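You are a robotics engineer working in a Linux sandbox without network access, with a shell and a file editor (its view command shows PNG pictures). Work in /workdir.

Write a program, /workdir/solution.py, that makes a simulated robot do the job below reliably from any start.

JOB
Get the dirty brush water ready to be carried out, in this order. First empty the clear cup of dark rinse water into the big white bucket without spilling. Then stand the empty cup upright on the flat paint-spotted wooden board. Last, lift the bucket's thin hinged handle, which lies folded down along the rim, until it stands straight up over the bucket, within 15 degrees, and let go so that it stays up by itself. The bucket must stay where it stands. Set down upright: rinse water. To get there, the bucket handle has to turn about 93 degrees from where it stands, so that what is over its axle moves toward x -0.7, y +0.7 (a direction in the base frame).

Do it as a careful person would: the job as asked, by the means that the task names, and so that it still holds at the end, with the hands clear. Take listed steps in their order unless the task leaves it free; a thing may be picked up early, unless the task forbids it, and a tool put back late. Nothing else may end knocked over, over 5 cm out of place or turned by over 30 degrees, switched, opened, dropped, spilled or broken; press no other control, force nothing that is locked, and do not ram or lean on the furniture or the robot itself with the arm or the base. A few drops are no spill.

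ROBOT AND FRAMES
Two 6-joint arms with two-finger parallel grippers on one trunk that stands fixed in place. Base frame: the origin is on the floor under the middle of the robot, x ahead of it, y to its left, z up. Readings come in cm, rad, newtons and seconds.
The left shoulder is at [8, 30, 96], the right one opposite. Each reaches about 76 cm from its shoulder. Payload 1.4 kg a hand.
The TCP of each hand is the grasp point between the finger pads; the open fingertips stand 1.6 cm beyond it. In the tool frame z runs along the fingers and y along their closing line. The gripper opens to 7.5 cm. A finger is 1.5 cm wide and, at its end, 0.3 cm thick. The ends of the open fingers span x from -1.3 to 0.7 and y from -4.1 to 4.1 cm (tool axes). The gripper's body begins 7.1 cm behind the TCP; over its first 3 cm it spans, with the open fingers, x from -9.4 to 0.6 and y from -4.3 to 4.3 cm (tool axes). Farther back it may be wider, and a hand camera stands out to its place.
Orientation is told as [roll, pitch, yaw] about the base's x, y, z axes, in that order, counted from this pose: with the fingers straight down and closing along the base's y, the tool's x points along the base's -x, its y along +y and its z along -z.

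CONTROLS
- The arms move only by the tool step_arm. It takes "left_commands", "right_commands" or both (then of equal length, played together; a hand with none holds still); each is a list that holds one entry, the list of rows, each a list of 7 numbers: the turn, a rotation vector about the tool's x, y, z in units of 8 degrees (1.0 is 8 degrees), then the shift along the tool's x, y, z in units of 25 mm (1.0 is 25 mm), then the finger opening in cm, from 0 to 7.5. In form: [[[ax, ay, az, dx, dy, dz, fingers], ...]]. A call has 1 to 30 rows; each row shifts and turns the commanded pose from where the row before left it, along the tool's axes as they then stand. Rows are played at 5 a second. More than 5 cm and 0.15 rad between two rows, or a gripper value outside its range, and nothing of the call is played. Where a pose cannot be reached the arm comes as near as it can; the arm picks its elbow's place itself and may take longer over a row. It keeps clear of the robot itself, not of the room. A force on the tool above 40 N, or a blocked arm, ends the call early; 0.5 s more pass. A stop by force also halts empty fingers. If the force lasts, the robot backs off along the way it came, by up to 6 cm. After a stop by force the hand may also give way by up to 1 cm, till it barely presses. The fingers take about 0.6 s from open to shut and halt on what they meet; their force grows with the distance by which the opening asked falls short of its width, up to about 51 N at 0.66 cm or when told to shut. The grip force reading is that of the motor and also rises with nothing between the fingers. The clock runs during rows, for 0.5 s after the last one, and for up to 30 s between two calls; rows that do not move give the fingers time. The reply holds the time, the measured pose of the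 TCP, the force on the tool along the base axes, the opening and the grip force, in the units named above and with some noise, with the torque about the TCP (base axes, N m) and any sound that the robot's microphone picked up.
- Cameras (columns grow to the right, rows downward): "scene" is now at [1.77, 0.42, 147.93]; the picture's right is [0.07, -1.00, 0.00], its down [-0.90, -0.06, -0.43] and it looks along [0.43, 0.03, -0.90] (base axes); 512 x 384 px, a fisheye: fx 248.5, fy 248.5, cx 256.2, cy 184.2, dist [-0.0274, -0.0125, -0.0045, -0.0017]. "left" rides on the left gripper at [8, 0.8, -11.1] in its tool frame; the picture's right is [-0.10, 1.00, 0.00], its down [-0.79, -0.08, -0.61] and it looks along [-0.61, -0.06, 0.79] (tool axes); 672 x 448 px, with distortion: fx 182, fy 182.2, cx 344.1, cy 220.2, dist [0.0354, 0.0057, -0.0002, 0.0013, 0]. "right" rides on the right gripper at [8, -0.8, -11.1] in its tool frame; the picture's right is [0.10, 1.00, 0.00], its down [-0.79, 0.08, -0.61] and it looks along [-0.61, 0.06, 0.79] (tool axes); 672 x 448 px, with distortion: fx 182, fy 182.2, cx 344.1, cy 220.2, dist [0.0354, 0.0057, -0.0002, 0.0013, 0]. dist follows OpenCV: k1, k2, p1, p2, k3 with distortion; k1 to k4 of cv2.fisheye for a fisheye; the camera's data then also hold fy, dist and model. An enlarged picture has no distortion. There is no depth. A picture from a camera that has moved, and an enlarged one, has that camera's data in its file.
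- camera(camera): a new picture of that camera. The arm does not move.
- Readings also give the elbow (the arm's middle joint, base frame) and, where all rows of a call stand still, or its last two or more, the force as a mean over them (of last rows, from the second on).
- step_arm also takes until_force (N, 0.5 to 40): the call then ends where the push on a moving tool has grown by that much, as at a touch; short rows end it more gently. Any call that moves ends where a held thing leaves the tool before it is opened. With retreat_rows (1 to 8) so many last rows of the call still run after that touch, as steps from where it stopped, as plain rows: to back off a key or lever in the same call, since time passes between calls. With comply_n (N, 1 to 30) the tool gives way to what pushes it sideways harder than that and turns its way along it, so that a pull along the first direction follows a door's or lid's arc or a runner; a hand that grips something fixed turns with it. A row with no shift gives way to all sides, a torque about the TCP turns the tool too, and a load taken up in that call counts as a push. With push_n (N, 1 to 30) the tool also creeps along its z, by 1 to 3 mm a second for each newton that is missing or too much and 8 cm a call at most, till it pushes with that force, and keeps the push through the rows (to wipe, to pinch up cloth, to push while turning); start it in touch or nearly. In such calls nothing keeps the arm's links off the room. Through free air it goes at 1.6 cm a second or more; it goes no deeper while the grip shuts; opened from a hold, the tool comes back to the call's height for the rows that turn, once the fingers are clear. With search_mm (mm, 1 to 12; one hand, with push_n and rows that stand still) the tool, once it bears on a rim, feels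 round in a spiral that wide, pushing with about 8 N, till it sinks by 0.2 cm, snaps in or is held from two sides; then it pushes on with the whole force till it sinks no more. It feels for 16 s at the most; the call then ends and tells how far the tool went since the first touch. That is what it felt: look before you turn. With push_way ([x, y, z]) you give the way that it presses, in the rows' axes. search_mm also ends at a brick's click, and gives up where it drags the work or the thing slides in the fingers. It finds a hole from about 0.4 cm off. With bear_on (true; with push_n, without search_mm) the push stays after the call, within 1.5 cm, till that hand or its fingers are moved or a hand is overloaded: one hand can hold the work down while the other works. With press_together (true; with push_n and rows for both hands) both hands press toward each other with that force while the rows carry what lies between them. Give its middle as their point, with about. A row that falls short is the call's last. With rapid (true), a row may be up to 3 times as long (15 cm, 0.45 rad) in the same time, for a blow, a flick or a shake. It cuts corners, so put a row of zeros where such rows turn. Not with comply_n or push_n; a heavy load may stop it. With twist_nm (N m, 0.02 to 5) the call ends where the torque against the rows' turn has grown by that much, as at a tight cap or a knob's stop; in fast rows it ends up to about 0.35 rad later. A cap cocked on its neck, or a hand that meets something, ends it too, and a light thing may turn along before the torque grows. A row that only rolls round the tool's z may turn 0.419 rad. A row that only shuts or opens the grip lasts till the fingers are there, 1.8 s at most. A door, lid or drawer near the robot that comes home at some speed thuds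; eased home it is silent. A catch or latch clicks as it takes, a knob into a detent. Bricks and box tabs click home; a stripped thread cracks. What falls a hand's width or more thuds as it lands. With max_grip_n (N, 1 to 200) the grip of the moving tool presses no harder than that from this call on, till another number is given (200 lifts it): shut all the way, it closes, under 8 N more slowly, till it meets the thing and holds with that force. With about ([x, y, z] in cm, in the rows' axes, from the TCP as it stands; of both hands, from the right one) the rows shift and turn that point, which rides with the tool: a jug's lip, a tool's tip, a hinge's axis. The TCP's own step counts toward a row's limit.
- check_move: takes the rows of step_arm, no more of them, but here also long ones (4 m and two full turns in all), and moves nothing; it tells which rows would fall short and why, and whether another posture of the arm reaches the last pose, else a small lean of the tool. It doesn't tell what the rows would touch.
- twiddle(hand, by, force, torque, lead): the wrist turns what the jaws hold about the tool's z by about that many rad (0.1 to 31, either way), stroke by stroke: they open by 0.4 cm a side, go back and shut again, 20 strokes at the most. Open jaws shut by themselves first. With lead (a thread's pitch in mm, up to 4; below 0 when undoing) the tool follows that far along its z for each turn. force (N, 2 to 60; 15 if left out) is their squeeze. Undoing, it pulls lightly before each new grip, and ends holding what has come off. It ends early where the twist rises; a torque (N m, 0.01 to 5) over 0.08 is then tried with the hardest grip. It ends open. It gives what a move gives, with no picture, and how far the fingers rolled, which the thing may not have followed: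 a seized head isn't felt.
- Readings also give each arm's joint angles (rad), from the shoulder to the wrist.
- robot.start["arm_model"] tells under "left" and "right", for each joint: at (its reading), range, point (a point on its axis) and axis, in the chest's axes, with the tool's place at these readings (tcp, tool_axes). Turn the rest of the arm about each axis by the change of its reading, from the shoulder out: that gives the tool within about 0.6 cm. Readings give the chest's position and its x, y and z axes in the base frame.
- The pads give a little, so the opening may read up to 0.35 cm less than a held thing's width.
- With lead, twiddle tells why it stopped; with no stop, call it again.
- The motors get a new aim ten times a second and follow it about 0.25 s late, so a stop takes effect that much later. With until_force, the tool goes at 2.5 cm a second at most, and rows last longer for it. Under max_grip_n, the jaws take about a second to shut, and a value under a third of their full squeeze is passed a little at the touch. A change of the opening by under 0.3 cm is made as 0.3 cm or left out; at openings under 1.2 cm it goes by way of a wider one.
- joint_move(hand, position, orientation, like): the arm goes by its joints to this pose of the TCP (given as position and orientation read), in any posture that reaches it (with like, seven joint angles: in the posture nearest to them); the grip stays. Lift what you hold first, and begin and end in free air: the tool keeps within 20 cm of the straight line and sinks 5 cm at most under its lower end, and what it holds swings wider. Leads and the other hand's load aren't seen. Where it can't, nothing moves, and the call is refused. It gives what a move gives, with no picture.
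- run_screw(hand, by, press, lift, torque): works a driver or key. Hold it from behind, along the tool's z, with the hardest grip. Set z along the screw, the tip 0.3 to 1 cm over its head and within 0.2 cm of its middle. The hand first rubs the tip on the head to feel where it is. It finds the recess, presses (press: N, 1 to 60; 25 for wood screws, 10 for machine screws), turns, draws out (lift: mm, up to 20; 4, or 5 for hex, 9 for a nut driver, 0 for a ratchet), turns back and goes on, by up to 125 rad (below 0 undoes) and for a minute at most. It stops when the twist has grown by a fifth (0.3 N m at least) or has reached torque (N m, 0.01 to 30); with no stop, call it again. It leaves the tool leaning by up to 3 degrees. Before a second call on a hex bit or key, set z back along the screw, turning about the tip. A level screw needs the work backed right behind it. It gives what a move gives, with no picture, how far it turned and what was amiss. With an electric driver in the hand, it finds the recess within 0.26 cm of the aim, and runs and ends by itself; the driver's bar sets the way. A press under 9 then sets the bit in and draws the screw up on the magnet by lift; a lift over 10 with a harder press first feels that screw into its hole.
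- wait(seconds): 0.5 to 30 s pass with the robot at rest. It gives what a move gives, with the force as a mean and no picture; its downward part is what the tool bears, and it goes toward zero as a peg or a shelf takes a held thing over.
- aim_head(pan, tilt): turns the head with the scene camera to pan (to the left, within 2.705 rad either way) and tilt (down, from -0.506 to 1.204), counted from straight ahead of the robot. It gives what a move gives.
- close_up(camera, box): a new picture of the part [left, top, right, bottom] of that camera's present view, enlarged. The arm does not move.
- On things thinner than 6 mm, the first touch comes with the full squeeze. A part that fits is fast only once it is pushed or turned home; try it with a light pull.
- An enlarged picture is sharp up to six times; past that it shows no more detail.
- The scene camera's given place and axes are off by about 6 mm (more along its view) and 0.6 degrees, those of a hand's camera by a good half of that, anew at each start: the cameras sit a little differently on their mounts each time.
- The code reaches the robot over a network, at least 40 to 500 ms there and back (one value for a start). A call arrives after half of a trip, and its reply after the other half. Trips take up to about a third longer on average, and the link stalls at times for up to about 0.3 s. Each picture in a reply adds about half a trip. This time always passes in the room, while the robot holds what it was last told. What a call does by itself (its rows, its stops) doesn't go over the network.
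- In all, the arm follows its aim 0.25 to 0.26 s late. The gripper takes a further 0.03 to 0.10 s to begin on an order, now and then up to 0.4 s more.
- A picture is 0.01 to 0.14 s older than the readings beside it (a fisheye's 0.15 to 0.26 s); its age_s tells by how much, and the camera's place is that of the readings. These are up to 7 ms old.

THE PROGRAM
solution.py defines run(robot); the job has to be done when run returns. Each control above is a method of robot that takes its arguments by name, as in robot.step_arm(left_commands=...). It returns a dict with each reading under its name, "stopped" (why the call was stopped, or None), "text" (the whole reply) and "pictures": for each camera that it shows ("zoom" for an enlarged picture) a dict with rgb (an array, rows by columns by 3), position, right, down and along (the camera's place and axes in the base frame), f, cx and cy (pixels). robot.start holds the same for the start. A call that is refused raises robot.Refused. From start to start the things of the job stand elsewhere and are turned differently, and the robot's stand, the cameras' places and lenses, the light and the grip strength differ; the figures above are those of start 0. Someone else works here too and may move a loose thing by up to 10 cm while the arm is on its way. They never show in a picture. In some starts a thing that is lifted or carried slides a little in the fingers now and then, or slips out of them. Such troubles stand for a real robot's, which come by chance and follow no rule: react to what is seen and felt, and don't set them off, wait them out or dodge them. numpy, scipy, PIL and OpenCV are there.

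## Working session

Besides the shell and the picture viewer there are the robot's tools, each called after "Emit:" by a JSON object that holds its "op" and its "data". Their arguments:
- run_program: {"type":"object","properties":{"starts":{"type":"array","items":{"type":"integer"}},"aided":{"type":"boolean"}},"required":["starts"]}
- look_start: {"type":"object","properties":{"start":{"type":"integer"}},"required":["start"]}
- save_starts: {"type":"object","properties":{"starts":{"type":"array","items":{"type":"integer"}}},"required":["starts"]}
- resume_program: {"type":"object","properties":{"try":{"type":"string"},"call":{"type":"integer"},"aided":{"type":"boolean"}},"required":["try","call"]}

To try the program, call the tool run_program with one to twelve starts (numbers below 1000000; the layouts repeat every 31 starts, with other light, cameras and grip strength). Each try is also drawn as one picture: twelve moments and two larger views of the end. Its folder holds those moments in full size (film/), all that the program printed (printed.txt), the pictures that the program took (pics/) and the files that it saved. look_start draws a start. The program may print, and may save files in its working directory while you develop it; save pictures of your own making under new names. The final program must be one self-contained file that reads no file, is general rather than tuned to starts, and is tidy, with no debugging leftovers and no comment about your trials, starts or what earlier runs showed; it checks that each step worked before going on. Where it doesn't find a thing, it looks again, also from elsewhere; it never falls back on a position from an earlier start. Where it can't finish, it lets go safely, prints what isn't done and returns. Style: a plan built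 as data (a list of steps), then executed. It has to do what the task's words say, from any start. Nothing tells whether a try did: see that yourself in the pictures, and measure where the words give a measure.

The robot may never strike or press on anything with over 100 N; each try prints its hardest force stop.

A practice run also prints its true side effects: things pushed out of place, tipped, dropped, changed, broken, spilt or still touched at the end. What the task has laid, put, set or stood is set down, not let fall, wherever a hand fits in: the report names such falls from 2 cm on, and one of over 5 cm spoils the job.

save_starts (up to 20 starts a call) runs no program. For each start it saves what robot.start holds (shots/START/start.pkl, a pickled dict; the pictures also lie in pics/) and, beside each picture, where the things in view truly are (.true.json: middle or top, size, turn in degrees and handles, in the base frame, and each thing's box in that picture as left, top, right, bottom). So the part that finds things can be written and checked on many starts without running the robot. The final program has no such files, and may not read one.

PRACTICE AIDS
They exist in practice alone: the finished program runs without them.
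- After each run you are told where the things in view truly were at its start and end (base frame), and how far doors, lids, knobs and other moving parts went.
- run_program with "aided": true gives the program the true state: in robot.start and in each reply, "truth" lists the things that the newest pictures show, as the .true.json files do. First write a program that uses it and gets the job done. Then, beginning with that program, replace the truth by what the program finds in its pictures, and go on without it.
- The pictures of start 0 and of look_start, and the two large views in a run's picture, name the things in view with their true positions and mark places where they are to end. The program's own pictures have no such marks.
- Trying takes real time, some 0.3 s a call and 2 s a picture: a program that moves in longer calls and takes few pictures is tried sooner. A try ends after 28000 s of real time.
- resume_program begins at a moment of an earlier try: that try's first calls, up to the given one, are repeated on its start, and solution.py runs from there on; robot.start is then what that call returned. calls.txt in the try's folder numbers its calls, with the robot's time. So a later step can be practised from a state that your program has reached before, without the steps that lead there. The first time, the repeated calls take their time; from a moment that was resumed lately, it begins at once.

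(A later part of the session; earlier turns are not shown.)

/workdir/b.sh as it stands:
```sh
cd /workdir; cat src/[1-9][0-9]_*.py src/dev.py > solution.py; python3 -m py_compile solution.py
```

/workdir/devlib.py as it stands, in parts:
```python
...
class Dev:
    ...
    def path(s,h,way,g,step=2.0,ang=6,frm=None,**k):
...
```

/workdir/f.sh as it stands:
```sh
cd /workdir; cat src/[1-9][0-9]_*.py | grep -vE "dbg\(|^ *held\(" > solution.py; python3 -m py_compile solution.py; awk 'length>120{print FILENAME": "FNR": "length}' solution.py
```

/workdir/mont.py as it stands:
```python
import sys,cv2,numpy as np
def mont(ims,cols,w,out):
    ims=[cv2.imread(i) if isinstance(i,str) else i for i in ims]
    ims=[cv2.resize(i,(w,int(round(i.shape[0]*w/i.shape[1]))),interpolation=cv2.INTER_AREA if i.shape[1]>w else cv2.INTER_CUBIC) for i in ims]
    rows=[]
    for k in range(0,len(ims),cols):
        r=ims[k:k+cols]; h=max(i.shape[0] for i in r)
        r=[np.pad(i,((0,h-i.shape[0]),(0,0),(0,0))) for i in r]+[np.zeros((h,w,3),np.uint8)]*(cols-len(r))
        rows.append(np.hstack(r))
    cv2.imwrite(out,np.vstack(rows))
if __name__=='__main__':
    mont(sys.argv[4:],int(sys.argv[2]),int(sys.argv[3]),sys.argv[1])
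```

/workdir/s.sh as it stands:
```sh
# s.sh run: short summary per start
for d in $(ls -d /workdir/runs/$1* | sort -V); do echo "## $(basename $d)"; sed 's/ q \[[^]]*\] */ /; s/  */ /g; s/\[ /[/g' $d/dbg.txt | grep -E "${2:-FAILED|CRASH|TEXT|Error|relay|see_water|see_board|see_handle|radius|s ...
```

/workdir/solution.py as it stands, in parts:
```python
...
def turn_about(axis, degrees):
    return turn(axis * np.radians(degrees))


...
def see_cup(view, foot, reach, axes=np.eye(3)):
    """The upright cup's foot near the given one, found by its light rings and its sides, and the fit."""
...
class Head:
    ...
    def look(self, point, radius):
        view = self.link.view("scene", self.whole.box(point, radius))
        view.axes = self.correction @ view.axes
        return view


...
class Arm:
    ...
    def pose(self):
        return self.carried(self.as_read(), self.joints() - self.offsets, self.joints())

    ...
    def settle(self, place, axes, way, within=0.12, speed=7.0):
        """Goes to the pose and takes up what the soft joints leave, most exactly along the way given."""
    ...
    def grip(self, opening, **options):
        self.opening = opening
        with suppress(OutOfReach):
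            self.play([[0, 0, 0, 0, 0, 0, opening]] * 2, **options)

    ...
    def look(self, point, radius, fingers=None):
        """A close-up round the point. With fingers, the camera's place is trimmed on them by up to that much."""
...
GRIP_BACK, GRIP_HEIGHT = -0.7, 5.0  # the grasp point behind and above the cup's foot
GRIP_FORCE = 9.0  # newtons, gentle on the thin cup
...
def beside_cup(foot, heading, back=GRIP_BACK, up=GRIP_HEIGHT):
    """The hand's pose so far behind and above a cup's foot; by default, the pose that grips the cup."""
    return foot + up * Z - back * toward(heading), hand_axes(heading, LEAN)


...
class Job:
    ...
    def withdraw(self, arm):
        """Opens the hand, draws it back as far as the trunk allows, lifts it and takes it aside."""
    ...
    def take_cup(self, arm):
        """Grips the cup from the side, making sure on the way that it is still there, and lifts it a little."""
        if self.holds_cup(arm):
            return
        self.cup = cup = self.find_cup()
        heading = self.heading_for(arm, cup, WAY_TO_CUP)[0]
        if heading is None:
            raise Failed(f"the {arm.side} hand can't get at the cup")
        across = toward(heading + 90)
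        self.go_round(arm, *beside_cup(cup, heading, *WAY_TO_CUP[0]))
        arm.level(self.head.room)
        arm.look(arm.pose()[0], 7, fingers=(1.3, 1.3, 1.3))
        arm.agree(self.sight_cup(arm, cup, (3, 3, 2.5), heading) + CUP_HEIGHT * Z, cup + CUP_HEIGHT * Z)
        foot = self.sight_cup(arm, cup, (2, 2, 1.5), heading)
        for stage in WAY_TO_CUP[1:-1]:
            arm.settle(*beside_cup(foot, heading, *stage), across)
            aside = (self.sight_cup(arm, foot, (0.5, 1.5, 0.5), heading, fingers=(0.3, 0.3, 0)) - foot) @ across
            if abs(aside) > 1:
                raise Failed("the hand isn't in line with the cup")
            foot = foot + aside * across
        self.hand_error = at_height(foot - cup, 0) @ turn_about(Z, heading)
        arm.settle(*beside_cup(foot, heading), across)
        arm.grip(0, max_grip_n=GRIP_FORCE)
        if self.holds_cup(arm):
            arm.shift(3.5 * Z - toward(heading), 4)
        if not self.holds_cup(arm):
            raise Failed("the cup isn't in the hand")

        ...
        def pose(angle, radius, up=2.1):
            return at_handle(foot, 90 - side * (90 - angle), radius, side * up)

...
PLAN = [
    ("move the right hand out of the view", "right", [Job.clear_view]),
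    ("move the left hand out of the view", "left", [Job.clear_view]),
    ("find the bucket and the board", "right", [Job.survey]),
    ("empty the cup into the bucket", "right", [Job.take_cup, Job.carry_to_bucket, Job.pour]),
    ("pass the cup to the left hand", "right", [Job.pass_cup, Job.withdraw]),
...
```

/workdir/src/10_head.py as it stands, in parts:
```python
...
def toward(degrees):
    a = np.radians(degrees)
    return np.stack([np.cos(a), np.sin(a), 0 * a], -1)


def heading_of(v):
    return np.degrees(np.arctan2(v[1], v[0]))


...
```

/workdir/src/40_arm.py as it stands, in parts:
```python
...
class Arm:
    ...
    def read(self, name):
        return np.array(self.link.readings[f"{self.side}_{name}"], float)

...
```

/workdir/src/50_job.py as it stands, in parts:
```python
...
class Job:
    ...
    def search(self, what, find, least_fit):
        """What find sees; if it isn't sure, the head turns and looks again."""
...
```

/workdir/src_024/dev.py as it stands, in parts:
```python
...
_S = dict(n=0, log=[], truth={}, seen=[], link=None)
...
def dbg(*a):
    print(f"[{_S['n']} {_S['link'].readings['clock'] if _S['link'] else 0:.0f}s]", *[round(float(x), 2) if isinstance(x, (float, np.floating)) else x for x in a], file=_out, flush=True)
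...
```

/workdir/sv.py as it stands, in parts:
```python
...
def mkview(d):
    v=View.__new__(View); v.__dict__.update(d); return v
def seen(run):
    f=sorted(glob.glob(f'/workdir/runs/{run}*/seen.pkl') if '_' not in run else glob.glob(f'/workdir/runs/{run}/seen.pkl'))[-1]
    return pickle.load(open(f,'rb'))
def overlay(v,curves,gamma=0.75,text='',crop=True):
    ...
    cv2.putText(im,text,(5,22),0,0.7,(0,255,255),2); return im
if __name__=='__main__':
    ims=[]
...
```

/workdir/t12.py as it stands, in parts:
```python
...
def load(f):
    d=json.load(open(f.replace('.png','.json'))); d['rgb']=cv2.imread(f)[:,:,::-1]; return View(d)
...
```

```bash
cd /workdir && sh f.sh; d=$(ls -dt runs/* | head -1); echo $d; cat $d/dbg.txt | sed 's/ q \[[^]]*\] */ /; s/  */ /g; s/\[ /[/g' | cut -c1-170; python3 - <<EOF
import glob,cv2
from mont import mont
ims=[cv2.imread(f)[::-1,::-1] for f in sorted(glob.glob('$d/pics/*_zoom.png'))]
mont([i.copy() for i in ims[:8]],4,380,'/workdir/v/a.png')
EOF
```

```text
runs/034_start130
[3 50s] POUR 0 T:cup c=[51.3, -5.5, 114.1] t=3 y=70.0 [51.65 -6.11 113.98]
[4 55s] r 13 p [52.8, 0.69, 110.67] F [-7.4, -2.9, -6.0] g 6.47 9.4 
[6 55s] POUR 40 T:cup c=[52.8, 0.9, 111.9] t=39 y=62.0 [52.91 0.52 112.27]
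[7 58s] r 4 p [54.18, 2.35, 110.78] F [3.0, 1.9, 1.6] g 6.47 9.5 
[9 58s] POUR 50 T:cup c=[54.1, 2.4, 111.8] t=51 y=58.0 [54.23 2.17 112.41]
[10 61s] r 3 p [54.92, 2.66, 109.32] F [-8.0, -3.0, -6.6] g 6.47 9.3 
[12 61s] POUR 60 T:cup c=[54.9, 2.7, 110.2] t=60 y=53.0 [54.96 2.49 110.94]
[13 64s] r 3 p [55.14, 2.46, 109.34] F [5.3, 1.8, 1.2] g 6.33 8.2 
[15 64s] POUR 70 T:cup c=[55.5, 2.5, 109.7] t=69 y=46.0 [55.1 2.29 110.94]
[16 66s] r 3 p [55.3, 1.91, 110.34] F [7.6, 2.4, 1.5] g 6.33 7.3 
[18 66s] POUR 80 T:cup c=[55.6, 1.9, 110.6] t=79 y=37.0 [55.15 1.73 111.92]
[19 70s] r 9 p [56.53, -0.04, 112.98] F [5.9, 3.0, 1.6] g 6.33 8.2 
[21 70s] POUR 110 T:cup c=[56.2, 0.2, 112.9] t=110 y=7.0 [55.98 -0.22 114.51]
```

View /workdir/v/a.png

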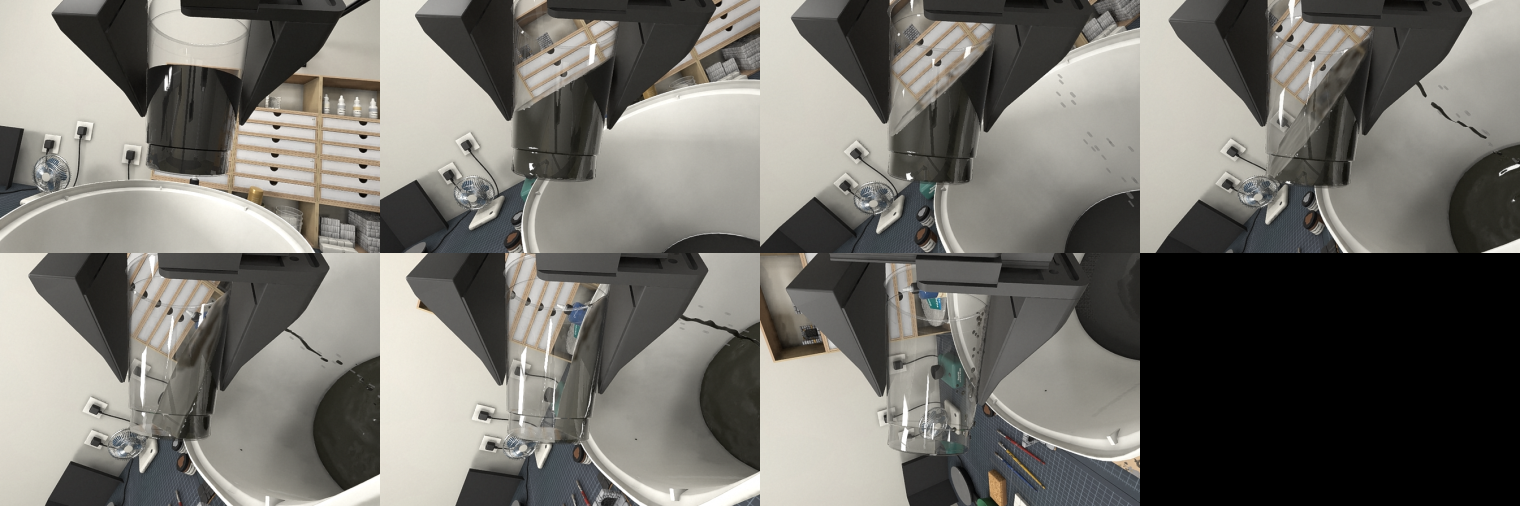

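```bash
cd /workdir && cat > t26.py <<'EOF'
from sv import *
import re,os
rows=[]
for d in sorted(sum([glob.glob(f'/workdir/runs/{p}_*') for p in sys.argv[1:]],[])):
    if not os.path.exists(d+'/seen.pkl'): continue
    S=pickle.load(open(d+'/seen.pkl','rb')); L=open(d+'/dbg.txt').read().split('\n')
    G=[(int(l[1:].split()[0]),float(m.group(1)),float(m.group(2))) for l in L for m in [re.search(r'\] g ([\d.]+) ([\d.]+)',l)] if m]
    st=[];cur=None
    for n,name,v,a,k,r,t in S:
        if name!='see_cup' or v['place'][2]>140: continue
        if tuple(a[1])==(0.5,1.5,0.5) or (len(a)>2 and a[1][1]==1.5): st.append((n,(r[0]-a[0])@a[2],r[1])); cur=None
        elif 'tool' in v:
            place,axes=v['tool']; ah=toward(heading_of(axes[:,2]))
            if cur is None:
                g=[x for x in G if x[0]>st[-1][0] and x[1]<7.3][0]
                cur=[os.path.basename(d).replace('start',''),'R' if a[0][2]>100 else 'L',st[-2][1][0],st[-1][1][0],st[-1][1][2],st[-1][2],g[1],g[2],(r[0]-a[0])@ah,(r[0]-a[0])[2],[]]; rows.append(cur)
            cur[-1].append([x for x in G if x[0]<n][-1][1])
for s in 'RL':
    A=np.array([r[2:10]+[r[6]-r[10][0],r[6]-min(r[10])] for r in rows if r[1]==s]); print(s,len(A),'f2 f3 z3 fit3 open force heldf heldz drop1 dropmax'); print(np.percentile(A,(0,10,50,90,100),axis=0)); print('corr heldf',np.corrcoef(A.T)[6]); print('corr open ',np.corrcoef(A.T)[4])
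for r in rows:
    if r[6]-min(r[10])>0.12: print(r[0],r[1],np.array(r[2:10]),r[10])
EOF
python3 t26.py 020 021 022 023 028 031 033
```

```text
R 39 f2 f3 z3 fit3 open force heldf heldz drop1 dropmax
[[-0.25 -0.56 -0.46  0.26  6.49  5.2  -0.42 -1.01 -0.17 -0.05]
 [-0.17 -0.36 -0.2   0.29  6.54  5.5   0.07 -0.46  0.    0.01]
 [ 0.    0.31  0.    0.32  6.72  7.8   0.77  0.1   0.    0.04]
 [ 0.24  0.79  0.43  0.36  6.8   9.32  1.01  0.6   0.11  0.18]
 [ 0.31  1.02  0.59  0.42  6.84 11.    1.25  0.97  0.21  0.27]]
corr heldf [ 0.2   0.11  0.25 -0.33 -0.31  0.3   1.    0.33 -0.41 -0.24]
corr open  [-0.04 -0.33 -0.63  0.19  1.   -0.71 -0.31 -0.72  0.28  0.67]
L 42 f2 f3 z3 fit3 open force heldf heldz drop1 dropmax
[[-0.87 -1.12 -0.57  0.18  6.5   5.9   0.06 -0.67 -0.02 -0.02]
 [-0.31 -0.67 -0.34  0.22  6.59  6.31  0.23 -0.46  0.    0.  ]
 [-0.06 -0.19 -0.01  0.25  6.7   8.1   0.56  0.02  0.    0.  ]
 [ 0.63  0.15  0.34  0.28  6.79  9.4   1.01  0.41  0.04  0.04]
 [ 1.07  0.55  0.77  0.34  6.81 14.3   1.12  0.81  0.08  0.08]]
corr heldf [ 0.29  0.12  0.32  0.26  0.18 -0.05  1.    0.4   0.12  0.11]
corr open  [ 0.02 -0.03 -0.33 -0.11  1.   -0.57  0.18 -0.02  0.02  0.06]
020_6 R [0.26 0.31 0.21 0.28 6.8  6.   0.79 0.17] [6.8, 6.58, 6.58, 6.58]
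021_10 R [ 0.02  0.36 -0.18  0.33  6.77  6.6   0.43 -0.1 ] [6.77, 6.62, 6.62, 6.62]
021_11 R [ 0.   -0.09  0.18  0.31  6.8   6.5   0.83  0.48] [6.83, 6.8, 6.53, 6.53]
021_16 R [ 0.04 -0.23 -0.02  0.34  6.79  5.9   0.08 -0.27] [6.67, 6.61, 6.61, 6.61]
021_26 R [-0.06  0.39 -0.25  0.35  6.8   5.2   0.83 -0.07] [6.82, 6.67, 6.67, 6.67]
021_9 R [-0.05  0.39  0.    0.29  6.78  6.4   0.61  0.1 ] [6.57, 6.54, 6.54, 6.54]
022_21 R [-0.13 -0.56 -0.04  0.31  6.79  5.9   0.8  -0.34] [6.68, 6.65, 6.61, 6.61]
022_23 R [ 0.08  0.88 -0.13  0.31  6.8   6.    0.93 -0.09] [6.8, 6.63, 6.63, 6.63]
022_30 R [-0.24  0.24 -0.24  0.33  6.76  6.    0.25 -0.2 ] [6.68, 6.64, 6.64, 6.64]
023_21 R [-0.14 -0.48 -0.09  0.31  6.83  8.1  -0.42 -0.6 ] [6.72, 6.68, 6.65, 6.65]
023_28 R [ 0.07 -0.19  0.19  0.32  6.79  5.9   0.47 -0.14] [6.79, 6.63, 6.63, 6.63]
031_120 R [-0.18  0.32 -0.12  0.32  6.7   5.6   0.6   0.13] [6.7, 6.54, 6.54, 6.54]
031_132 R [-0.16  0.25 -0.46  0.42  6.78  5.5  -0.36 -0.47] [6.63, 6.61, 6.59, 6.59]
```

```bash
cd /workdir && cmp solution.py final_030.py; cat > t27.py <<'EOF'
from sv import *
import re,os
rows=[];ims=[]
def heldfit(v,f0,ah):
    best=None
    for tilt in (-6,-3,0,3,6,9):
        w=mkview(dict(v.__dict__)); R=turn_about(np.cross(Z,ah),-tilt); c=f0+5*Z
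        w.place=c+R@(w.place-c); w.axes=R@w.axes
        s,fit=see_cup(w,f0+0.7*ah,(1.6,0.2,1.2),turn_about(Z,heading_of(ah)))
        if best is None or fit>best[1]: best=(s,fit,tilt,w,list(LAST))
    return best
if __name__=='__main__':
  for d in sorted(sum([glob.glob(f'/workdir/runs/{p}_*') for p in sys.argv[1:]],[])):
    if not os.path.exists(d+'/seen.pkl'): continue
    S=pickle.load(open(d+'/seen.pkl','rb')); st=[];cur=None
    for n,name,v,a,k,r,t in S:
        if name!='see_cup' or v['place'][2]>140: continue
        if len(a)>2 and a[1][1]==1.5: st.append((n,(r[0]-a[0])@a[2],r[1])); cur=None
        elif 'tool' in v and cur is None:
            cur=1; place,axes=v['tool']; ah=toward(heading_of(axes[:,2])); s,fit,tilt,w,C=heldfit(mkview(v),a[0],ah)
            rows.append((os.path.basename(d).replace('start',''),'R' if a[0][2]>100 else 'L',st[-2][1][0],st[-1][1][0],(s+5*Z-place)@ah,(s+5*Z-place)[2],tilt,fit)); ims.append(overlay(w,C,text='%s %s %.1f %d'%(rows[-1][0],rows[-1][1],rows[-1][4],tilt),crop=False))
  for s in 'RL':
    A=np.array([r[2:] for r in rows if r[1]==s]); print(s,len(A),'f2 f3 beyondTCP z tilt fit'); print(np.percentile(A,(0,10,50,90,100),axis=0)); print('corr',np.corrcoef(A.T)[2])
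  o=sorted([i for i,r in enumerate(rows) if r[1]=='R'],key=lambda i:rows[i][4]); mont([ims[i] for i in (o[0],o[1],o[len(o)//2],o[-3],o[-2],o[-1])],3,500,'/workdir/v/a.png')
EOF
time python3 t27.py 020 021 022 023 028 031 033
```

```text
R 39 f2 f3 beyondTCP z tilt fit
[[-0.25 -0.56 -0.24 -1.4  -3.    0.23]
 [-0.17 -0.36  0.09 -1.04 -3.    0.3 ]
 [ 0.    0.31  0.94 -0.11  3.    0.32]
 [ 0.24  0.79  1.75  0.59  6.6   0.34]
 [ 0.31  1.02  2.04  0.82  9.    0.35]]
corr [ 0.01  0.01  1.   -0.28  0.47 -0.36]
L 42 f2 f3 beyondTCP z tilt fit
[[-0.87 -1.12 -0.62 -0.93 -3.    0.24]
 [-0.31 -0.67 -0.12 -0.57  0.    0.25]
 [-0.06 -0.19  0.39  0.29  0.    0.27]
 [ 0.63  0.15  1.09  1.03  8.7   0.29]
 [ 1.07  0.55  1.53  1.34  9.    0.31]]
corr [ 0.19  0.12  1.    0.21  0.27 -0.07]
real	0m37.182s
user	0m36.173s
sys	0m1.661s
```

View /workdir/v/a.png

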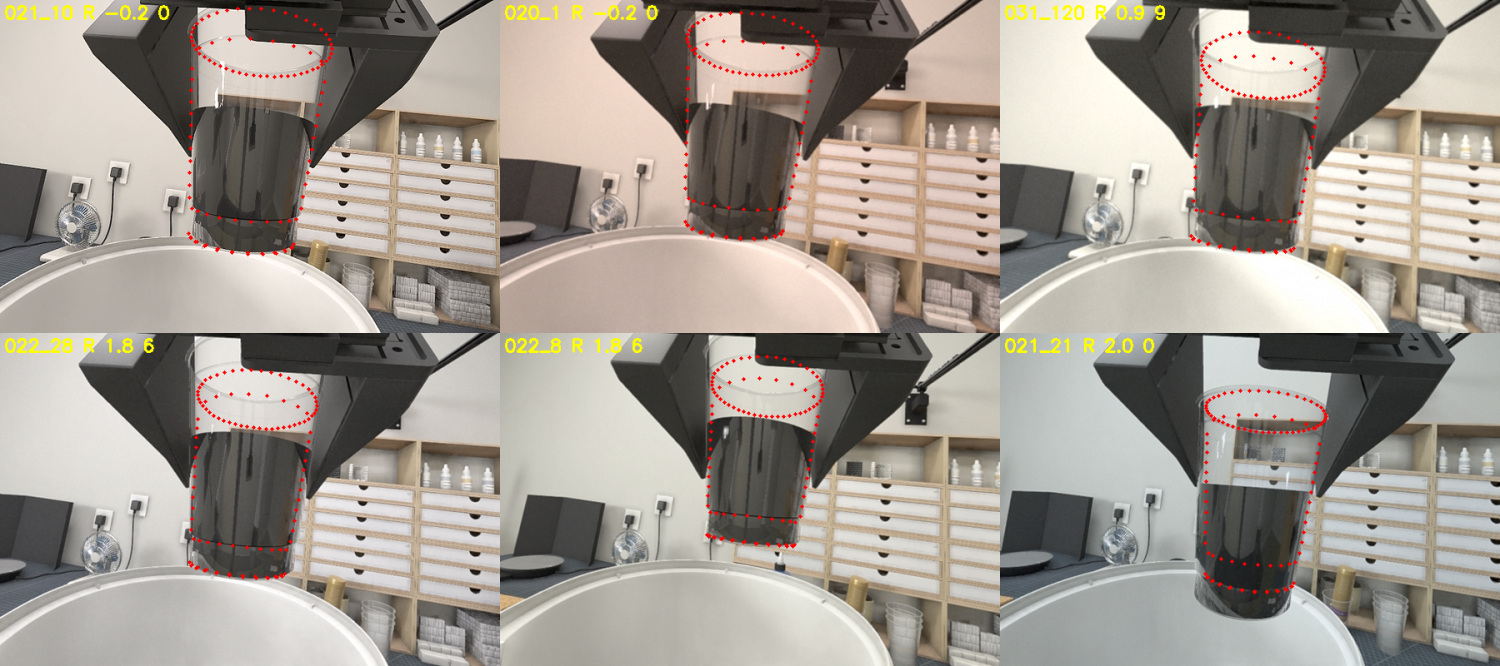

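```bash
cd /workdir && sh b.sh && python3 - <<'EOF'
s=open('solution.py').read()
s=s.replace('''        arm.settle(*beside_cup(foot, heading), across)
        arm.grip(0, max_grip_n=GRIP_FORCE)
''','''        c0 = np.array(_S['truth']['rinse water cup']['centre']); out = []
        for extra in np.arange(0, 2.9, 0.4):
            arm.settle(*beside_cup(foot, heading, GRIP_BACK - extra), across)
            self.head.look(cup + 5 * Z, 12); t = _S['truth']['rinse water cup']
            moved = (np.array(t['centre']) - c0) @ toward(heading); at = (arm.pose()[0] - foot) @ toward(heading)
            out.append(f"{at:.1f}:{moved:.1f}/{t['tilt']}")
            if moved > 0.25 or t['tilt'] > 3: break
        dbg('DEPTH', *out); arm.look(arm.pose()[0], 9)
        arm.settle(*beside_cup(foot, heading, GRIP_BACK - max(0, extra - 1.0)), across); out = []
        for force in [9, 14, 18, 24, 32, 45][:3 + int(abs(c0[0]) * 10) % 4]:
            arm.grip(0, max_grip_n=force); out.append(f"{force}:{arm.read('opening')}/{arm.read('finger_force')}"); arm.look(arm.pose()[0], 9); arm.grip(7.5)
        dbg('FORCE', *out); self.withdraw(arm); return
''')+'''
del PLAN[3][2][1:]
del PLAN[4:]
ATTEMPTS = 1
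'''
open('solution.py','w').write(s)
EOF
```

```text
(no output)
```

Emit:
{"op": "run_program", "data": {"starts": [130,21,8,28,10,120,1], "aided": true}}

```text
start 130: the program ran to its end; ended at 66 s after 54 calls; force stops 0; side effects: none; picture: runs/035_start130/film.png
truly, at the start (base frame, cm): rinse water cup middle [46.1, -34.3, 81.0], turned 63.0 degrees; bucket middle [60.0, -3.0, 89.2], turned 45.0 degrees; drying board middle [56.0, 23.0, 76.3], turned 0.0 degrees; bucket handle middle [69.4, -12.4, 99.8], turned to 93.0 degrees (shut 93.0, open -93.0); palette lid middle [62.9, -40.3, 76.9], turned -90.0 degrees; overhead camera middle [64.6, -39.0, 102.7], turned to -35.0 degrees (shut -35.0, open 35.0); used paper towel middle [52.5, -56.0, 76.4], its own corners [[61.8, -52.1, 76.9], [45.2, -49.5, 76.0], [43.3, -60.1, 76.4], [59.8, -62.6, 76.3]], 100% lying open; single doorway tile middle [73.0, 32.5, 78.9], turned -90.0 degrees; grey floor tile middle [73.0, 24.0, 76.4], turned -85.0 degrees; fine paint brush middle [68.8, -56.0, 76.3], turned 86.0 degrees; primed floor tile middle [81.5, 32.0, 76.4], turned -89.0 degrees; bare floor tile middle [81.5, 24.0, 76.3], turned -93.0 degrees
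truly, at the end (base frame, cm): rinse water cup middle [46.3, -34.3, 81.0], turned 64.0 degrees; bucket middle [60.0, -3.0, 89.2], turned 45.0 degrees; drying board middle [56.0, 23.0, 76.3], turned 0.0 degrees; bucket handle middle [69.4, -12.4, 99.8], turned to 93.0 degrees (shut 93.0, open -93.0); used paper towel middle [52.5, -56.0, 76.4], its own corners [[61.8, -52.1, 76.9], [45.2, -49.5, 76.0], [43.3, -60.1, 76.4], [59.8, -62.6, 76.3]], 100% lying open; overhead camera middle [64.6, -39.0, 102.7], turned to -35.0 degrees (shut -35.0, open 35.0); palette lid middle [62.9, -40.3, 76.9], turned -90.0 degrees
truly, parts that move: bucket handle turns from 93 (shut) to -93 (open) degrees: 93 at the start, 93 to 93 on the way, 93 at the end; overhead camera turns from -35 (shut) to 35 (open) degrees: -35 at the start, -35 to -35 on the way, -35 at the end; overhead camera record key slides from 0 (shut) to 2 (open) mm: -0 at the start, -0 to -0 on the way, -0 at the end

start 21: the program ran to its end; ended at 58 s after 51 calls; force stops 0; side effects: rinse cup broken; picture: runs/035_start21/film.png
truly, at the start (base frame, cm): rinse water cup middle [48.1, -27.6, 81.0], turned -3.0 degrees; bucket middle [55.0, 2.0, 89.2], turned 45.0 degrees; drying board middle [51.0, 28.0, 76.3], turned 0.0 degrees; bucket handle middle [64.4, -7.4, 99.8], turned to 93.0 degrees (shut 93.0, open -93.0); palette lid middle [57.9, -35.3, 76.9], turned -90.0 degrees; overhead camera middle [59.6, -34.0, 102.7], turned to -35.0 degrees (shut -35.0, open 35.0); used paper towel middle [47.5, -51.0, 76.4], its own corners [[56.8, -47.1, 76.9], [40.2, -44.5, 76.0], [38.3, -55.1, 76.4], [54.8, -57.6, 76.3]], 100% lying open; corner doorway tile middle [66.5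, -39.2, 78.9], turned 160.0 degrees; grey floor tile middle [68.0, 29.0, 76.4], turned -85.0 degrees; single doorway tile middle [68.0, 37.5, 78.9], turned -90.0 degrees; fine paint brush middle [63.8, -51.0, 76.3], turned 86.0 degrees; bare floor tile middle [76.5, 29.0, 76.3], turned -93.0 degrees; primed floor tile middle [76.5, 37.0, 76.4], turned -89.0 degrees; castle grey paint bottle cap middle [69.5, -59.5, 87.5], turned -150.0 degrees; castle grey paint bottle middle [69.5, -59.5, 81.2], turned -150.0 degrees
truly, at the end (base frame, cm): rinse water cup middle [48.6, -27.7, 81.0], turned -13.0 degrees; bucket middle [55.0, 2.0, 89.2], turned 45.0 degrees; drying board middle [51.0, 28.0, 76.3], turned 0.0 degrees; bucket handle middle [64.4, -7.4, 99.8], turned to 93.0 degrees (shut 93.0, open -93.0); used paper towel middle [47.5, -51.0, 76.4], its own corners [[56.8, -47.1, 76.9], [40.2, -44.5, 76.0], [38.3, -55.1, 76.4], [54.8, -57.6, 76.3]], 100% lying open; overhead camera middle [59.6, -34.0, 102.7], turned to -35.0 degrees (shut -35.0, open 35.0); palette lid middle [57.9, -35.3, 76.9], turned -90.0 degrees; coiled steel cable middle [45.3, -82.0, 105.7]; fine paint brush middle [63.8, -51.0, 76.3], turned 86.0 degrees; corner doorway tile middle [66.5, -39.2, 78.9], turned 160.0 degrees
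truly, parts that move: bucket handle turns from 93 (shut) to -93 (open) degrees: 93 at the start, 93 to 93 on the way, 93 at the end; overhead camera turns from -35 (shut) to 35 (open) degrees: -35 at the start, -35 to -35 on the way, -35 at the end; overhead camera record key slides from 0 (shut) to 2 (open) mm: -0 at the start, -0 to -0 on the way, -0 at the end

start 8: the program ran to its end; ended at 56 s after 56 calls; force stops 0; side effects: rinse cup broken; picture: runs/035_start8/film.png
truly, at the start (base frame, cm): rinse water cup middle [55.0, -24.7, 81.0], turned -93.0 degrees; bucket middle [50.0, 2.0, 89.2], turned 45.0 degrees; drying board middle [46.0, 28.0, 76.3], turned 0.0 degrees; bucket handle middle [59.4, -7.4, 99.8], turned to 93.0 degrees (shut 93.0, open -93.0); palette lid middle [52.9, -35.3, 76.9], turned -90.0 degrees; grey floor tile middle [63.0, 29.0, 76.4], turned -85.0 degrees; used paper towel middle [42.5, -51.0, 76.4], its own corners [[51.8, -47.1, 76.9], [35.2, -44.5, 76.0], [33.3, -55.1, 76.4], [49.8, -57.6, 76.3]], 100% lying open; single doorway tile middle [63.0, 37.5, 78.9], turned -90.0 degrees; overhead camera middle [54.6, -34.0, 102.7], turned to -35.0 degrees (shut -35.0, open 35.0); bare floor tile middle [71.5, 29.0, 76.3], turned -93.0 degrees; corner doorway tile middle [61.5, -39.2, 78.9], turned 160.0 degrees; primed floor tile middle [71.5, 37.0, 76.4], turned -89.0 degrees; fine paint brush middle [58.8, -51.0, 76.3], turned 86.0 degrees; yellow stippling brush middle [70.2, 52.6, 76.4], turned -6.0 degrees; black ink pot lid middle [81.5, 30.0, 79.9], turned -90.0 degrees; black ink pot middle [81.5, 30.0, 78.0], turned -90.0 degrees
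truly, at the end (base frame, cm): rinse water cup middle [55.5, -24.6, 81.0], turned -93.0 degrees; bucket middle [50.0, 2.0, 89.2], turned 45.0 degrees; drying board middle [46.0, 28.0, 76.3], turned 0.0 degrees; bucket handle middle [59.4, -7.4, 99.8], turned to 93.0 degrees (shut 93.0, open -93.0); overhead camera middle [54.6, -34.0, 102.7], turned to -35.0 degrees (shut -35.0, open 35.0); used paper towel middle [42.5, -51.0, 76.4], its own corners [[51.8, -47.1, 76.9], [35.2, -44.5, 76.0], [33.3, -55.1, 76.4], [49.8, -57.6, 76.3]], 100% lying open; palette lid middle [52.9, -35.3, 76.9], turned -90.0 degrees; coiled steel cable middle [40.3, -82.0, 105.7]; fine paint brush middle [58.8, -51.0, 76.3], turned 86.0 degrees; corner doorway tile middle [61.5, -39.2, 78.9], turned 160.0 degrees; single doorway tile middle [63.0, 37.5, 78.9], turned -90.0 degrees; castle grey paint bottle cap middle [64.5, -59.5, 87.5], turned -150.0 degrees; grey floor tile middle [63.0, 29.0, 76.4], turned -85.0 degrees; castle grey paint bottle middle [64.5, -59.5, 81.2], turned -150.0 degrees
truly, parts that move: bucket handle turns from 93 (shut) to -93 (open) degrees: 93 at the start, 93 to 93 on the way, 93 at the end; overhead camera turns from -35 (shut) to 35 (open) degrees: -35 at the start, -35 to -35 on the way, -35 at the end; overhead camera record key slides from 0 (shut) to 2 (open) mm: -0 at the start, -0 to -0 on the way, -0 at the end

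start 28: the program ran to its end; ended at 58 s after 56 calls; force stops 0; side effects: rinse cup broken; picture: runs/035_start28/film.png
truly, at the start (base frame, cm): rinse water cup middle [41.5, -35.3, 81.0], turned -174.0 degrees; bucket middle [50.0, -3.0, 89.2], turned 45.0 degrees; drying board middle [46.0, 23.0, 76.3], turned 0.0 degrees; bucket handle middle [59.4, -12.4, 99.8], turned to 93.0 degrees (shut 93.0, open -93.0); palette lid middle [52.9, -40.3, 76.9], turned -90.0 degrees; single doorway tile middle [63.0, 32.5, 78.9], turned -90.0 degrees; grey floor tile middle [63.0, 24.0, 76.4], turned -85.0 degrees; used paper towel middle [42.5, -56.0, 76.4], its own corners [[51.8, -52.1, 76.9], [35.2, -49.5, 76.0], [33.3, -60.1, 76.4], [49.8, -62.6, 76.3]], 100% lying open; primed floor tile middle [71.5, 32.0, 76.4], turned -89.0 degrees; fine paint brush middle [58.8, -56.0, 76.3], turned 86.0 degrees; bare floor tile middle [71.5, 24.0, 76.3], turned -93.0 degrees; castle grey paint bottle cap middle [64.5, -64.5, 87.5], turned -150.0 degrees; brown paint pot lid middle [81.5, 33.8, 79.9], turned -90.0 degrees; black ink pot lid middle [81.5, 25.0, 79.9], turned -90.0 degrees; castle grey paint bottle middle [64.5, -64.5, 81.2], turned -150.0 degrees; black ink pot middle [81.5, 25.0, 78.0], turned -90.0 degrees
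truly, at the end (base frame, cm): rinse water cup middle [41.9, -35.3, 81.0], turned -168.0 degrees; bucket middle [50.0, -3.0, 89.2], turned 45.0 degrees; drying board middle [46.0, 23.0, 76.3], turned 0.0 degrees; bucket handle middle [59.4, -12.4, 99.8], turned to 93.0 degrees (shut 93.0, open -93.0); overhead camera middle [54.6, -39.0, 102.7], turned to -35.0 degrees (shut -35.0, open 35.0); used paper towel middle [42.5, -56.0, 76.4], its own corners [[51.8, -52.1, 76.9], [35.2, -49.5, 76.0], [33.3, -60.1, 76.4], [49.8, -62.6, 76.3]], 100% lying open; palette lid middle [52.9, -40.3, 76.9], turned -90.0 degrees; corner doorway tile middle [61.5, -44.2, 78.9], turned 160.0 degrees; fine paint brush middle [58.8, -56.0, 76.3], turned 86.0 degrees; castle grey paint bottle cap middle [64.5, -64.5, 87.5], turned -150.0 degrees; coiled steel cable middle [40.3, -87.0, 105.7]; single doorway tile middle [63.0, 32.5, 78.9], turned -90.0 degrees
truly, parts that move: bucket handle turns from 93 (shut) to -93 (open) degrees: 93 at the start, 93 to 93 on the way, 93 at the end; overhead camera turns from -35 (shut) to 35 (open) degrees: -35 at the start, -35 to -35 on the way, -35 at the end; overhead camera record key slides from 0 (shut) to 2 (open) mm: -0 at the start, -0 to -0 on the way, -0 at the end

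start 10: the program ran to its end; ended at 78 s after 62 calls; force stops 0; side effects: rinse cup broken; picture: runs/035_start10/film.png
truly, at the start (base frame, cm): rinse water cup middle [50.6, -34.5, 81.0], turned -129.0 degrees; bucket middle [60.0, -3.0, 89.2], turned 45.0 degrees; drying board middle [56.0, 23.0, 76.3], turned 0.0 degrees; bucket handle middle [69.4, -12.4, 99.8], turned to 93.0 degrees (shut 93.0, open -93.0); used paper towel middle [52.5, -56.0, 76.4], its own corners [[61.8, -52.1, 76.9], [45.2, -49.5, 76.0], [43.3, -60.1, 76.4], [59.8, -62.6, 76.3]], 100% lying open; single doorway tile middle [73.0, 32.5, 78.9], turned -90.0 degrees; grey floor tile middle [73.0, 24.0, 76.4], turned -85.0 degrees; palette lid middle [62.9, -40.3, 76.9], turned -90.0 degrees; fine paint brush middle [68.8, -56.0, 76.3], turned 86.0 degrees; overhead camera middle [64.6, -39.0, 102.7], turned to -35.0 degrees (shut -35.0, open 35.0); coiled steel cable middle [50.3, -87.0, 105.7]; primed floor tile middle [81.5, 32.0, 76.4], turned -89.0 degrees; corner doorway tile middle [71.5, -44.2, 78.9], turned 160.0 degrees; bare floor tile middle [81.5, 24.0, 76.3], turned -93.0 degrees
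truly, at the end (base frame, cm): rinse water cup middle [50.9, -34.6, 81.0], turned -128.0 degrees; bucket middle [60.0, -3.0, 89.2], turned 45.0 degrees; drying board middle [56.0, 23.0, 76.3], turned 0.0 degrees; bucket handle middle [69.4, -12.4, 99.8], turned to 93.0 degrees (shut 93.0, open -93.0); used paper towel middle [52.5, -56.0, 76.4], its own corners [[61.8, -52.1, 76.9], [45.2, -49.5, 76.0], [43.3, -60.1, 76.4], [59.8, -62.6, 76.3]], 100% lying open; overhead camera middle [64.6, -39.0, 102.7], turned to -35.0 degrees (shut -35.0, open 35.0); palette lid middle [62.9, -40.3, 76.9], turned -90.0 degrees
truly, parts that move: bucket handle turns from 93 (shut) to -93 (open) degrees: 93 at the start, 93 to 93 on the way, 93 at the end; overhead camera turns from -35 (shut) to 35 (open) degrees: -35 at the start, -35 to -35 on the way, -35 at the end; overhead camera record key slides from 0 (shut) to 2 (open) mm: -0 at the start, -0 to -0 on the way, -0 at the end

start 120: the program ran to its end; ended at 51 s after 57 calls; force stops 0; side effects: rinse cup broken; picture: runs/035_start120/film.png
truly, at the start (base frame, cm): rinse water cup middle [46.2, -26.4, 81.0], turned -3.0 degrees; bucket middle [60.0, 2.0, 89.2], turned 45.0 degrees; drying board middle [56.0, 28.0, 76.3], turned 0.0 degrees; bucket handle middle [69.4, -7.4, 99.8], turned to 93.0 degrees (shut 93.0, open -93.0); palette lid middle [62.9, -35.3, 76.9], turned -90.0 degrees; used paper towel middle [52.5, -51.0, 76.4], its own corners [[61.8, -47.1, 76.9], [45.2, -44.5, 76.0], [43.3, -55.1, 76.4], [59.8, -57.6, 76.3]], 100% lying open; overhead camera middle [64.6, -34.0, 102.7], turned to -35.0 degrees (shut -35.0, open 35.0); corner doorway tile middle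 [71.5, -39.2, 78.9], turned 160.0 degrees; grey floor tile middle [73.0, 29.0, 76.4], turned -85.0 degrees; single doorway tile middle [73.0, 37.5, 78.9], turned -90.0 degrees; fine paint brush middle [68.8, -51.0, 76.3], turned 86.0 degrees; bare floor tile middle [81.5, 29.0, 76.3], turned -93.0 degrees; primed floor tile middle [81.5, 37.0, 76.4], turned -89.0 degrees
truly, at the end (base frame, cm): rinse water cup middle [46.7, -26.2, 81.0], turned 2.0 degrees; bucket middle [60.0, 2.0, 89.2], turned 45.0 degrees; drying board middle [56.0, 28.0, 76.3], turned 0.0 degrees; bucket handle middle [69.4, -7.4, 99.8], turned to 93.0 degrees (shut 93.0, open -93.0); used paper towel middle [52.5, -51.0, 76.4], its own corners [[61.8, -47.1, 76.9], [45.2, -44.5, 76.0], [43.3, -55.1, 76.4], [59.8, -57.6, 76.3]], 100% lying open; overhead camera middle [64.6, -34.0, 102.7], turned to -35.0 degrees (shut -35.0, open 35.0); coiled steel cable middle [50.3, -82.0, 105.7]; palette lid middle [62.9, -35.3, 76.9], turned -90.0 degrees
truly, parts that move: bucket handle turns from 93 (shut) to -93 (open) degrees: 93 at the start, 93 to 93 on the way, 93 at the end; overhead camera turns from -35 (shut) to 35 (open) degrees: -35 at the start, -35 to -35 on the way, -35 at the end; overhead camera record key slides from 0 (shut) to 2 (open) mm: -0 at the start, -0 to -0 on the way, -0 at the end

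start 1: the program ran to its end; ended at 59 s after 62 calls; force stops 0; side effects: rinse cup broken; picture: runs/035_start1/film.png
truly, at the start (base frame, cm): rinse water cup middle [45.1, -33.0, 81.0], turned 122.0 degrees; bucket middle [55.0, 2.0, 89.2], turned 45.0 degrees; drying board middle [51.0, 28.0, 76.3], turned 0.0 degrees; bucket handle middle [64.4, -7.4, 99.8], turned to 93.0 degrees (shut 93.0, open -93.0); palette lid middle [57.9, -35.3, 76.9], turned -90.0 degrees; overhead camera middle [59.6, -34.0, 102.7], turned to -35.0 degrees (shut -35.0, open 35.0); used paper towel middle [47.5, -51.0, 76.4], its own corners [[56.8, -47.1, 76.9], [40.2, -44.5, 76.0], [38.3, -55.1, 76.4], [54.8, -57.6, 76.3]], 100% lying open; corner doorway tile middle [66.5, -39.2, 78.9], turned 160.0 degrees; grey floor tile middle [68.0, 29.0, 76.4], turned -85.0 degrees; single doorway tile middle [68.0, 37.5, 78.9], turned -90.0 degrees; fine paint brush middle [63.8, -51.0, 76.3], turned 86.0 degrees; bare floor tile middle [76.5, 29.0, 76.3], turned -93.0 degrees; primed floor tile middle [76.5, 37.0, 76.4], turned -89.0 degrees; castle grey paint bottle cap middle [69.5, -59.5, 87.5], turned -150.0 degrees; castle grey paint bottle middle [69.5, -59.5, 81.2], turned -150.0 degrees
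truly, at the end (base frame, cm): rinse water cup middle [45.6, -33.0, 81.0], turned 122.0 degrees; bucket middle [55.0, 2.0, 89.2], turned 45.0 degrees; drying board middle [51.0, 28.0, 76.3], turned 0.0 degrees; bucket handle middle [64.4, -7.4, 99.8], turned to 93.0 degrees (shut 93.0, open -93.0); used paper towel middle [47.5, -51.0, 76.4], its own corners [[56.8, -47.1, 76.9], [40.2, -44.5, 76.0], [38.3, -55.1, 76.4], [54.8, -57.6, 76.3]], 100% lying open; overhead camera middle [59.6, -34.0, 102.7], turned to -35.0 degrees (shut -35.0, open 35.0); coiled steel cable middle [45.3, -82.0, 105.7]; palette lid middle [57.9, -35.3, 76.9], turned -90.0 degrees; fine paint brush middle [63.8, -51.0, 76.3], turned 86.0 degrees
truly, parts that move: bucket handle turns from 93 (shut) to -93 (open) degrees: 93 at the start, 93 to 93 on the way, 93 at the end; overhead camera turns from -35 (shut) to 35 (open) degrees: -35 at the start, -35 to -35 on the way, -35 at the end; overhead camera record key slides from 0 (shut) to 2 (open) mm: -0 at the start, -0 to -0 on the way, -0 at the end
```

```bash
cd /workdir && sh f.sh; r=$(ls -dt runs/* | head -1 | cut -c6-8); echo $r; sh s.sh $r "DEPTH|FORCE|FAILED|CRASH|TEXT"
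```

```text
035
## 035_start1
[37 30s] DEPTH 0.7:0.0/0 1.2:0.2/0 1.6:0.5/0
[54 47s] TEXT heard: crack
[59 52s] FORCE 9:6.78/5.1 14:6.7/8.4 18:6.6/14.8 24:6.33/20.1 32:5.78/27.1 45:5.25/38.8
## 035_start8
[34 29s] DEPTH 0.7:0.4/0
[50 46s] TEXT heard: crack
[53 49s] FORCE 9:6.58/8.8 14:6.55/11.1 18:6.5/15.2 24:6.14/19.7 32:5.62/23.6
## 035_start10
[41 47s] DEPTH 0.5:0.1/0 1.1:0.4/1
[59 70s] FORCE 9:6.77/6.5 14:6.66/10.2 18:6.62/14.8 24:6.55/21.2 32:6.19/27.8
## 035_start21
[34 34s] DEPTH 0.7:0.5/0
[48 50s] TEXT heard: crack
[48 50s] FORCE 9:6.79/9.1 14:6.75/10.4 18:6.65/13.8 24:6.44/20.9
## 035_start28
[33 30s] DEPTH 0.6:0.3/0
[48 46s] TEXT heard: crack
[53 51s] FORCE 9:6.84/7.2 14:6.76/10.8 18:6.68/13.9 24:6.5/24.4 32:6.14/27.8 45:5.49/35.2
## 035_start120
[35 26s] DEPTH 0.6:0.5/0
[51 41s] TEXT heard: crack
[54 44s] FORCE 9:6.7/6.3 14:6.59/11.8 18:6.54/14.3 24:6.18/23.9 32:5.73/26.7
## 035_start130
[37 39s] DEPTH 0.7:0.0/0 0.9:0.0/0 1.6:0.3/0
[51 58s] FORCE 9:6.6/9.5 14:6.58/12.8 18:6.5/14.2 24:6.33/22.2
```

```bash
cd /workdir && cat > t28.py <<'EOF'
from sv import *
import re,os
for d in sorted(glob.glob(f'/workdir/runs/035_*')):
    S=pickle.load(open(d+'/seen.pkl','rb')); st=[]
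    for n,name,v,a,k,r,t in S:
        if name=='see_cup' and v['place'][2]<140 and len(a)>2 and a[1][1]==1.5:
            w=see_cup(mkview(v),a[0],(1.2,1.5,1.0),a[2]); st.append(((r[0]-a[0])@a[2],round(float(r[1]),2),(w[0]-a[0])@a[2],round(float(w[1]),2)))
    l=[x for x in open(d+'/dbg.txt') if 'DEPTH' in x][0].split()[-1]; at,mv=map(float,re.split('[:/]',l)[:2])
    print(d[-8:],'contact %.1f'%(at-mv),'f2',st[0][0],'f3',*st[1])
EOF
python3 t28.py
```

```text
5_start1 contact 1.1 f2 [ 0.11 -0.09 -0.08] f3 [-0.32  0.09 -0.1 ] 0.34 [-0.3   0.09 -0.11] 0.34
_start10 contact 0.7 f2 [ 0.04 -0.19  0.03] f3 [ 0.64 -0.08 -0.16] 0.34 [ 0.66 -0.08 -0.16] 0.34
start120 contact 0.1 f2 [-0.08  0.    0.02] f3 [ 0.47 -0.24 -0.17] 0.31 [ 0.47 -0.24 -0.17] 0.31
start130 contact 1.3 f2 [ 0.19 -0.02  0.11] f3 [1.02 0.01 0.  ] 0.34 [1.03 0.01 0.  ] 0.34
_start21 contact 0.2 f2 [-0.06  0.19 -0.11] f3 [-0.51  0.12 -0.06] 0.33 [-0.51  0.12 -0.06] 0.33
_start28 contact 0.3 f2 [ 0.09 -0.15  0.05] f3 [0.39 0.12 0.01] 0.33 [0.39 0.12 0.01] 0.33
5_start8 contact 0.3 f2 [0.   0.23 0.11] f3 [-0.3  -0.01  0.25] 0.32 [-0.3  -0.01  0.25] 0.32
```

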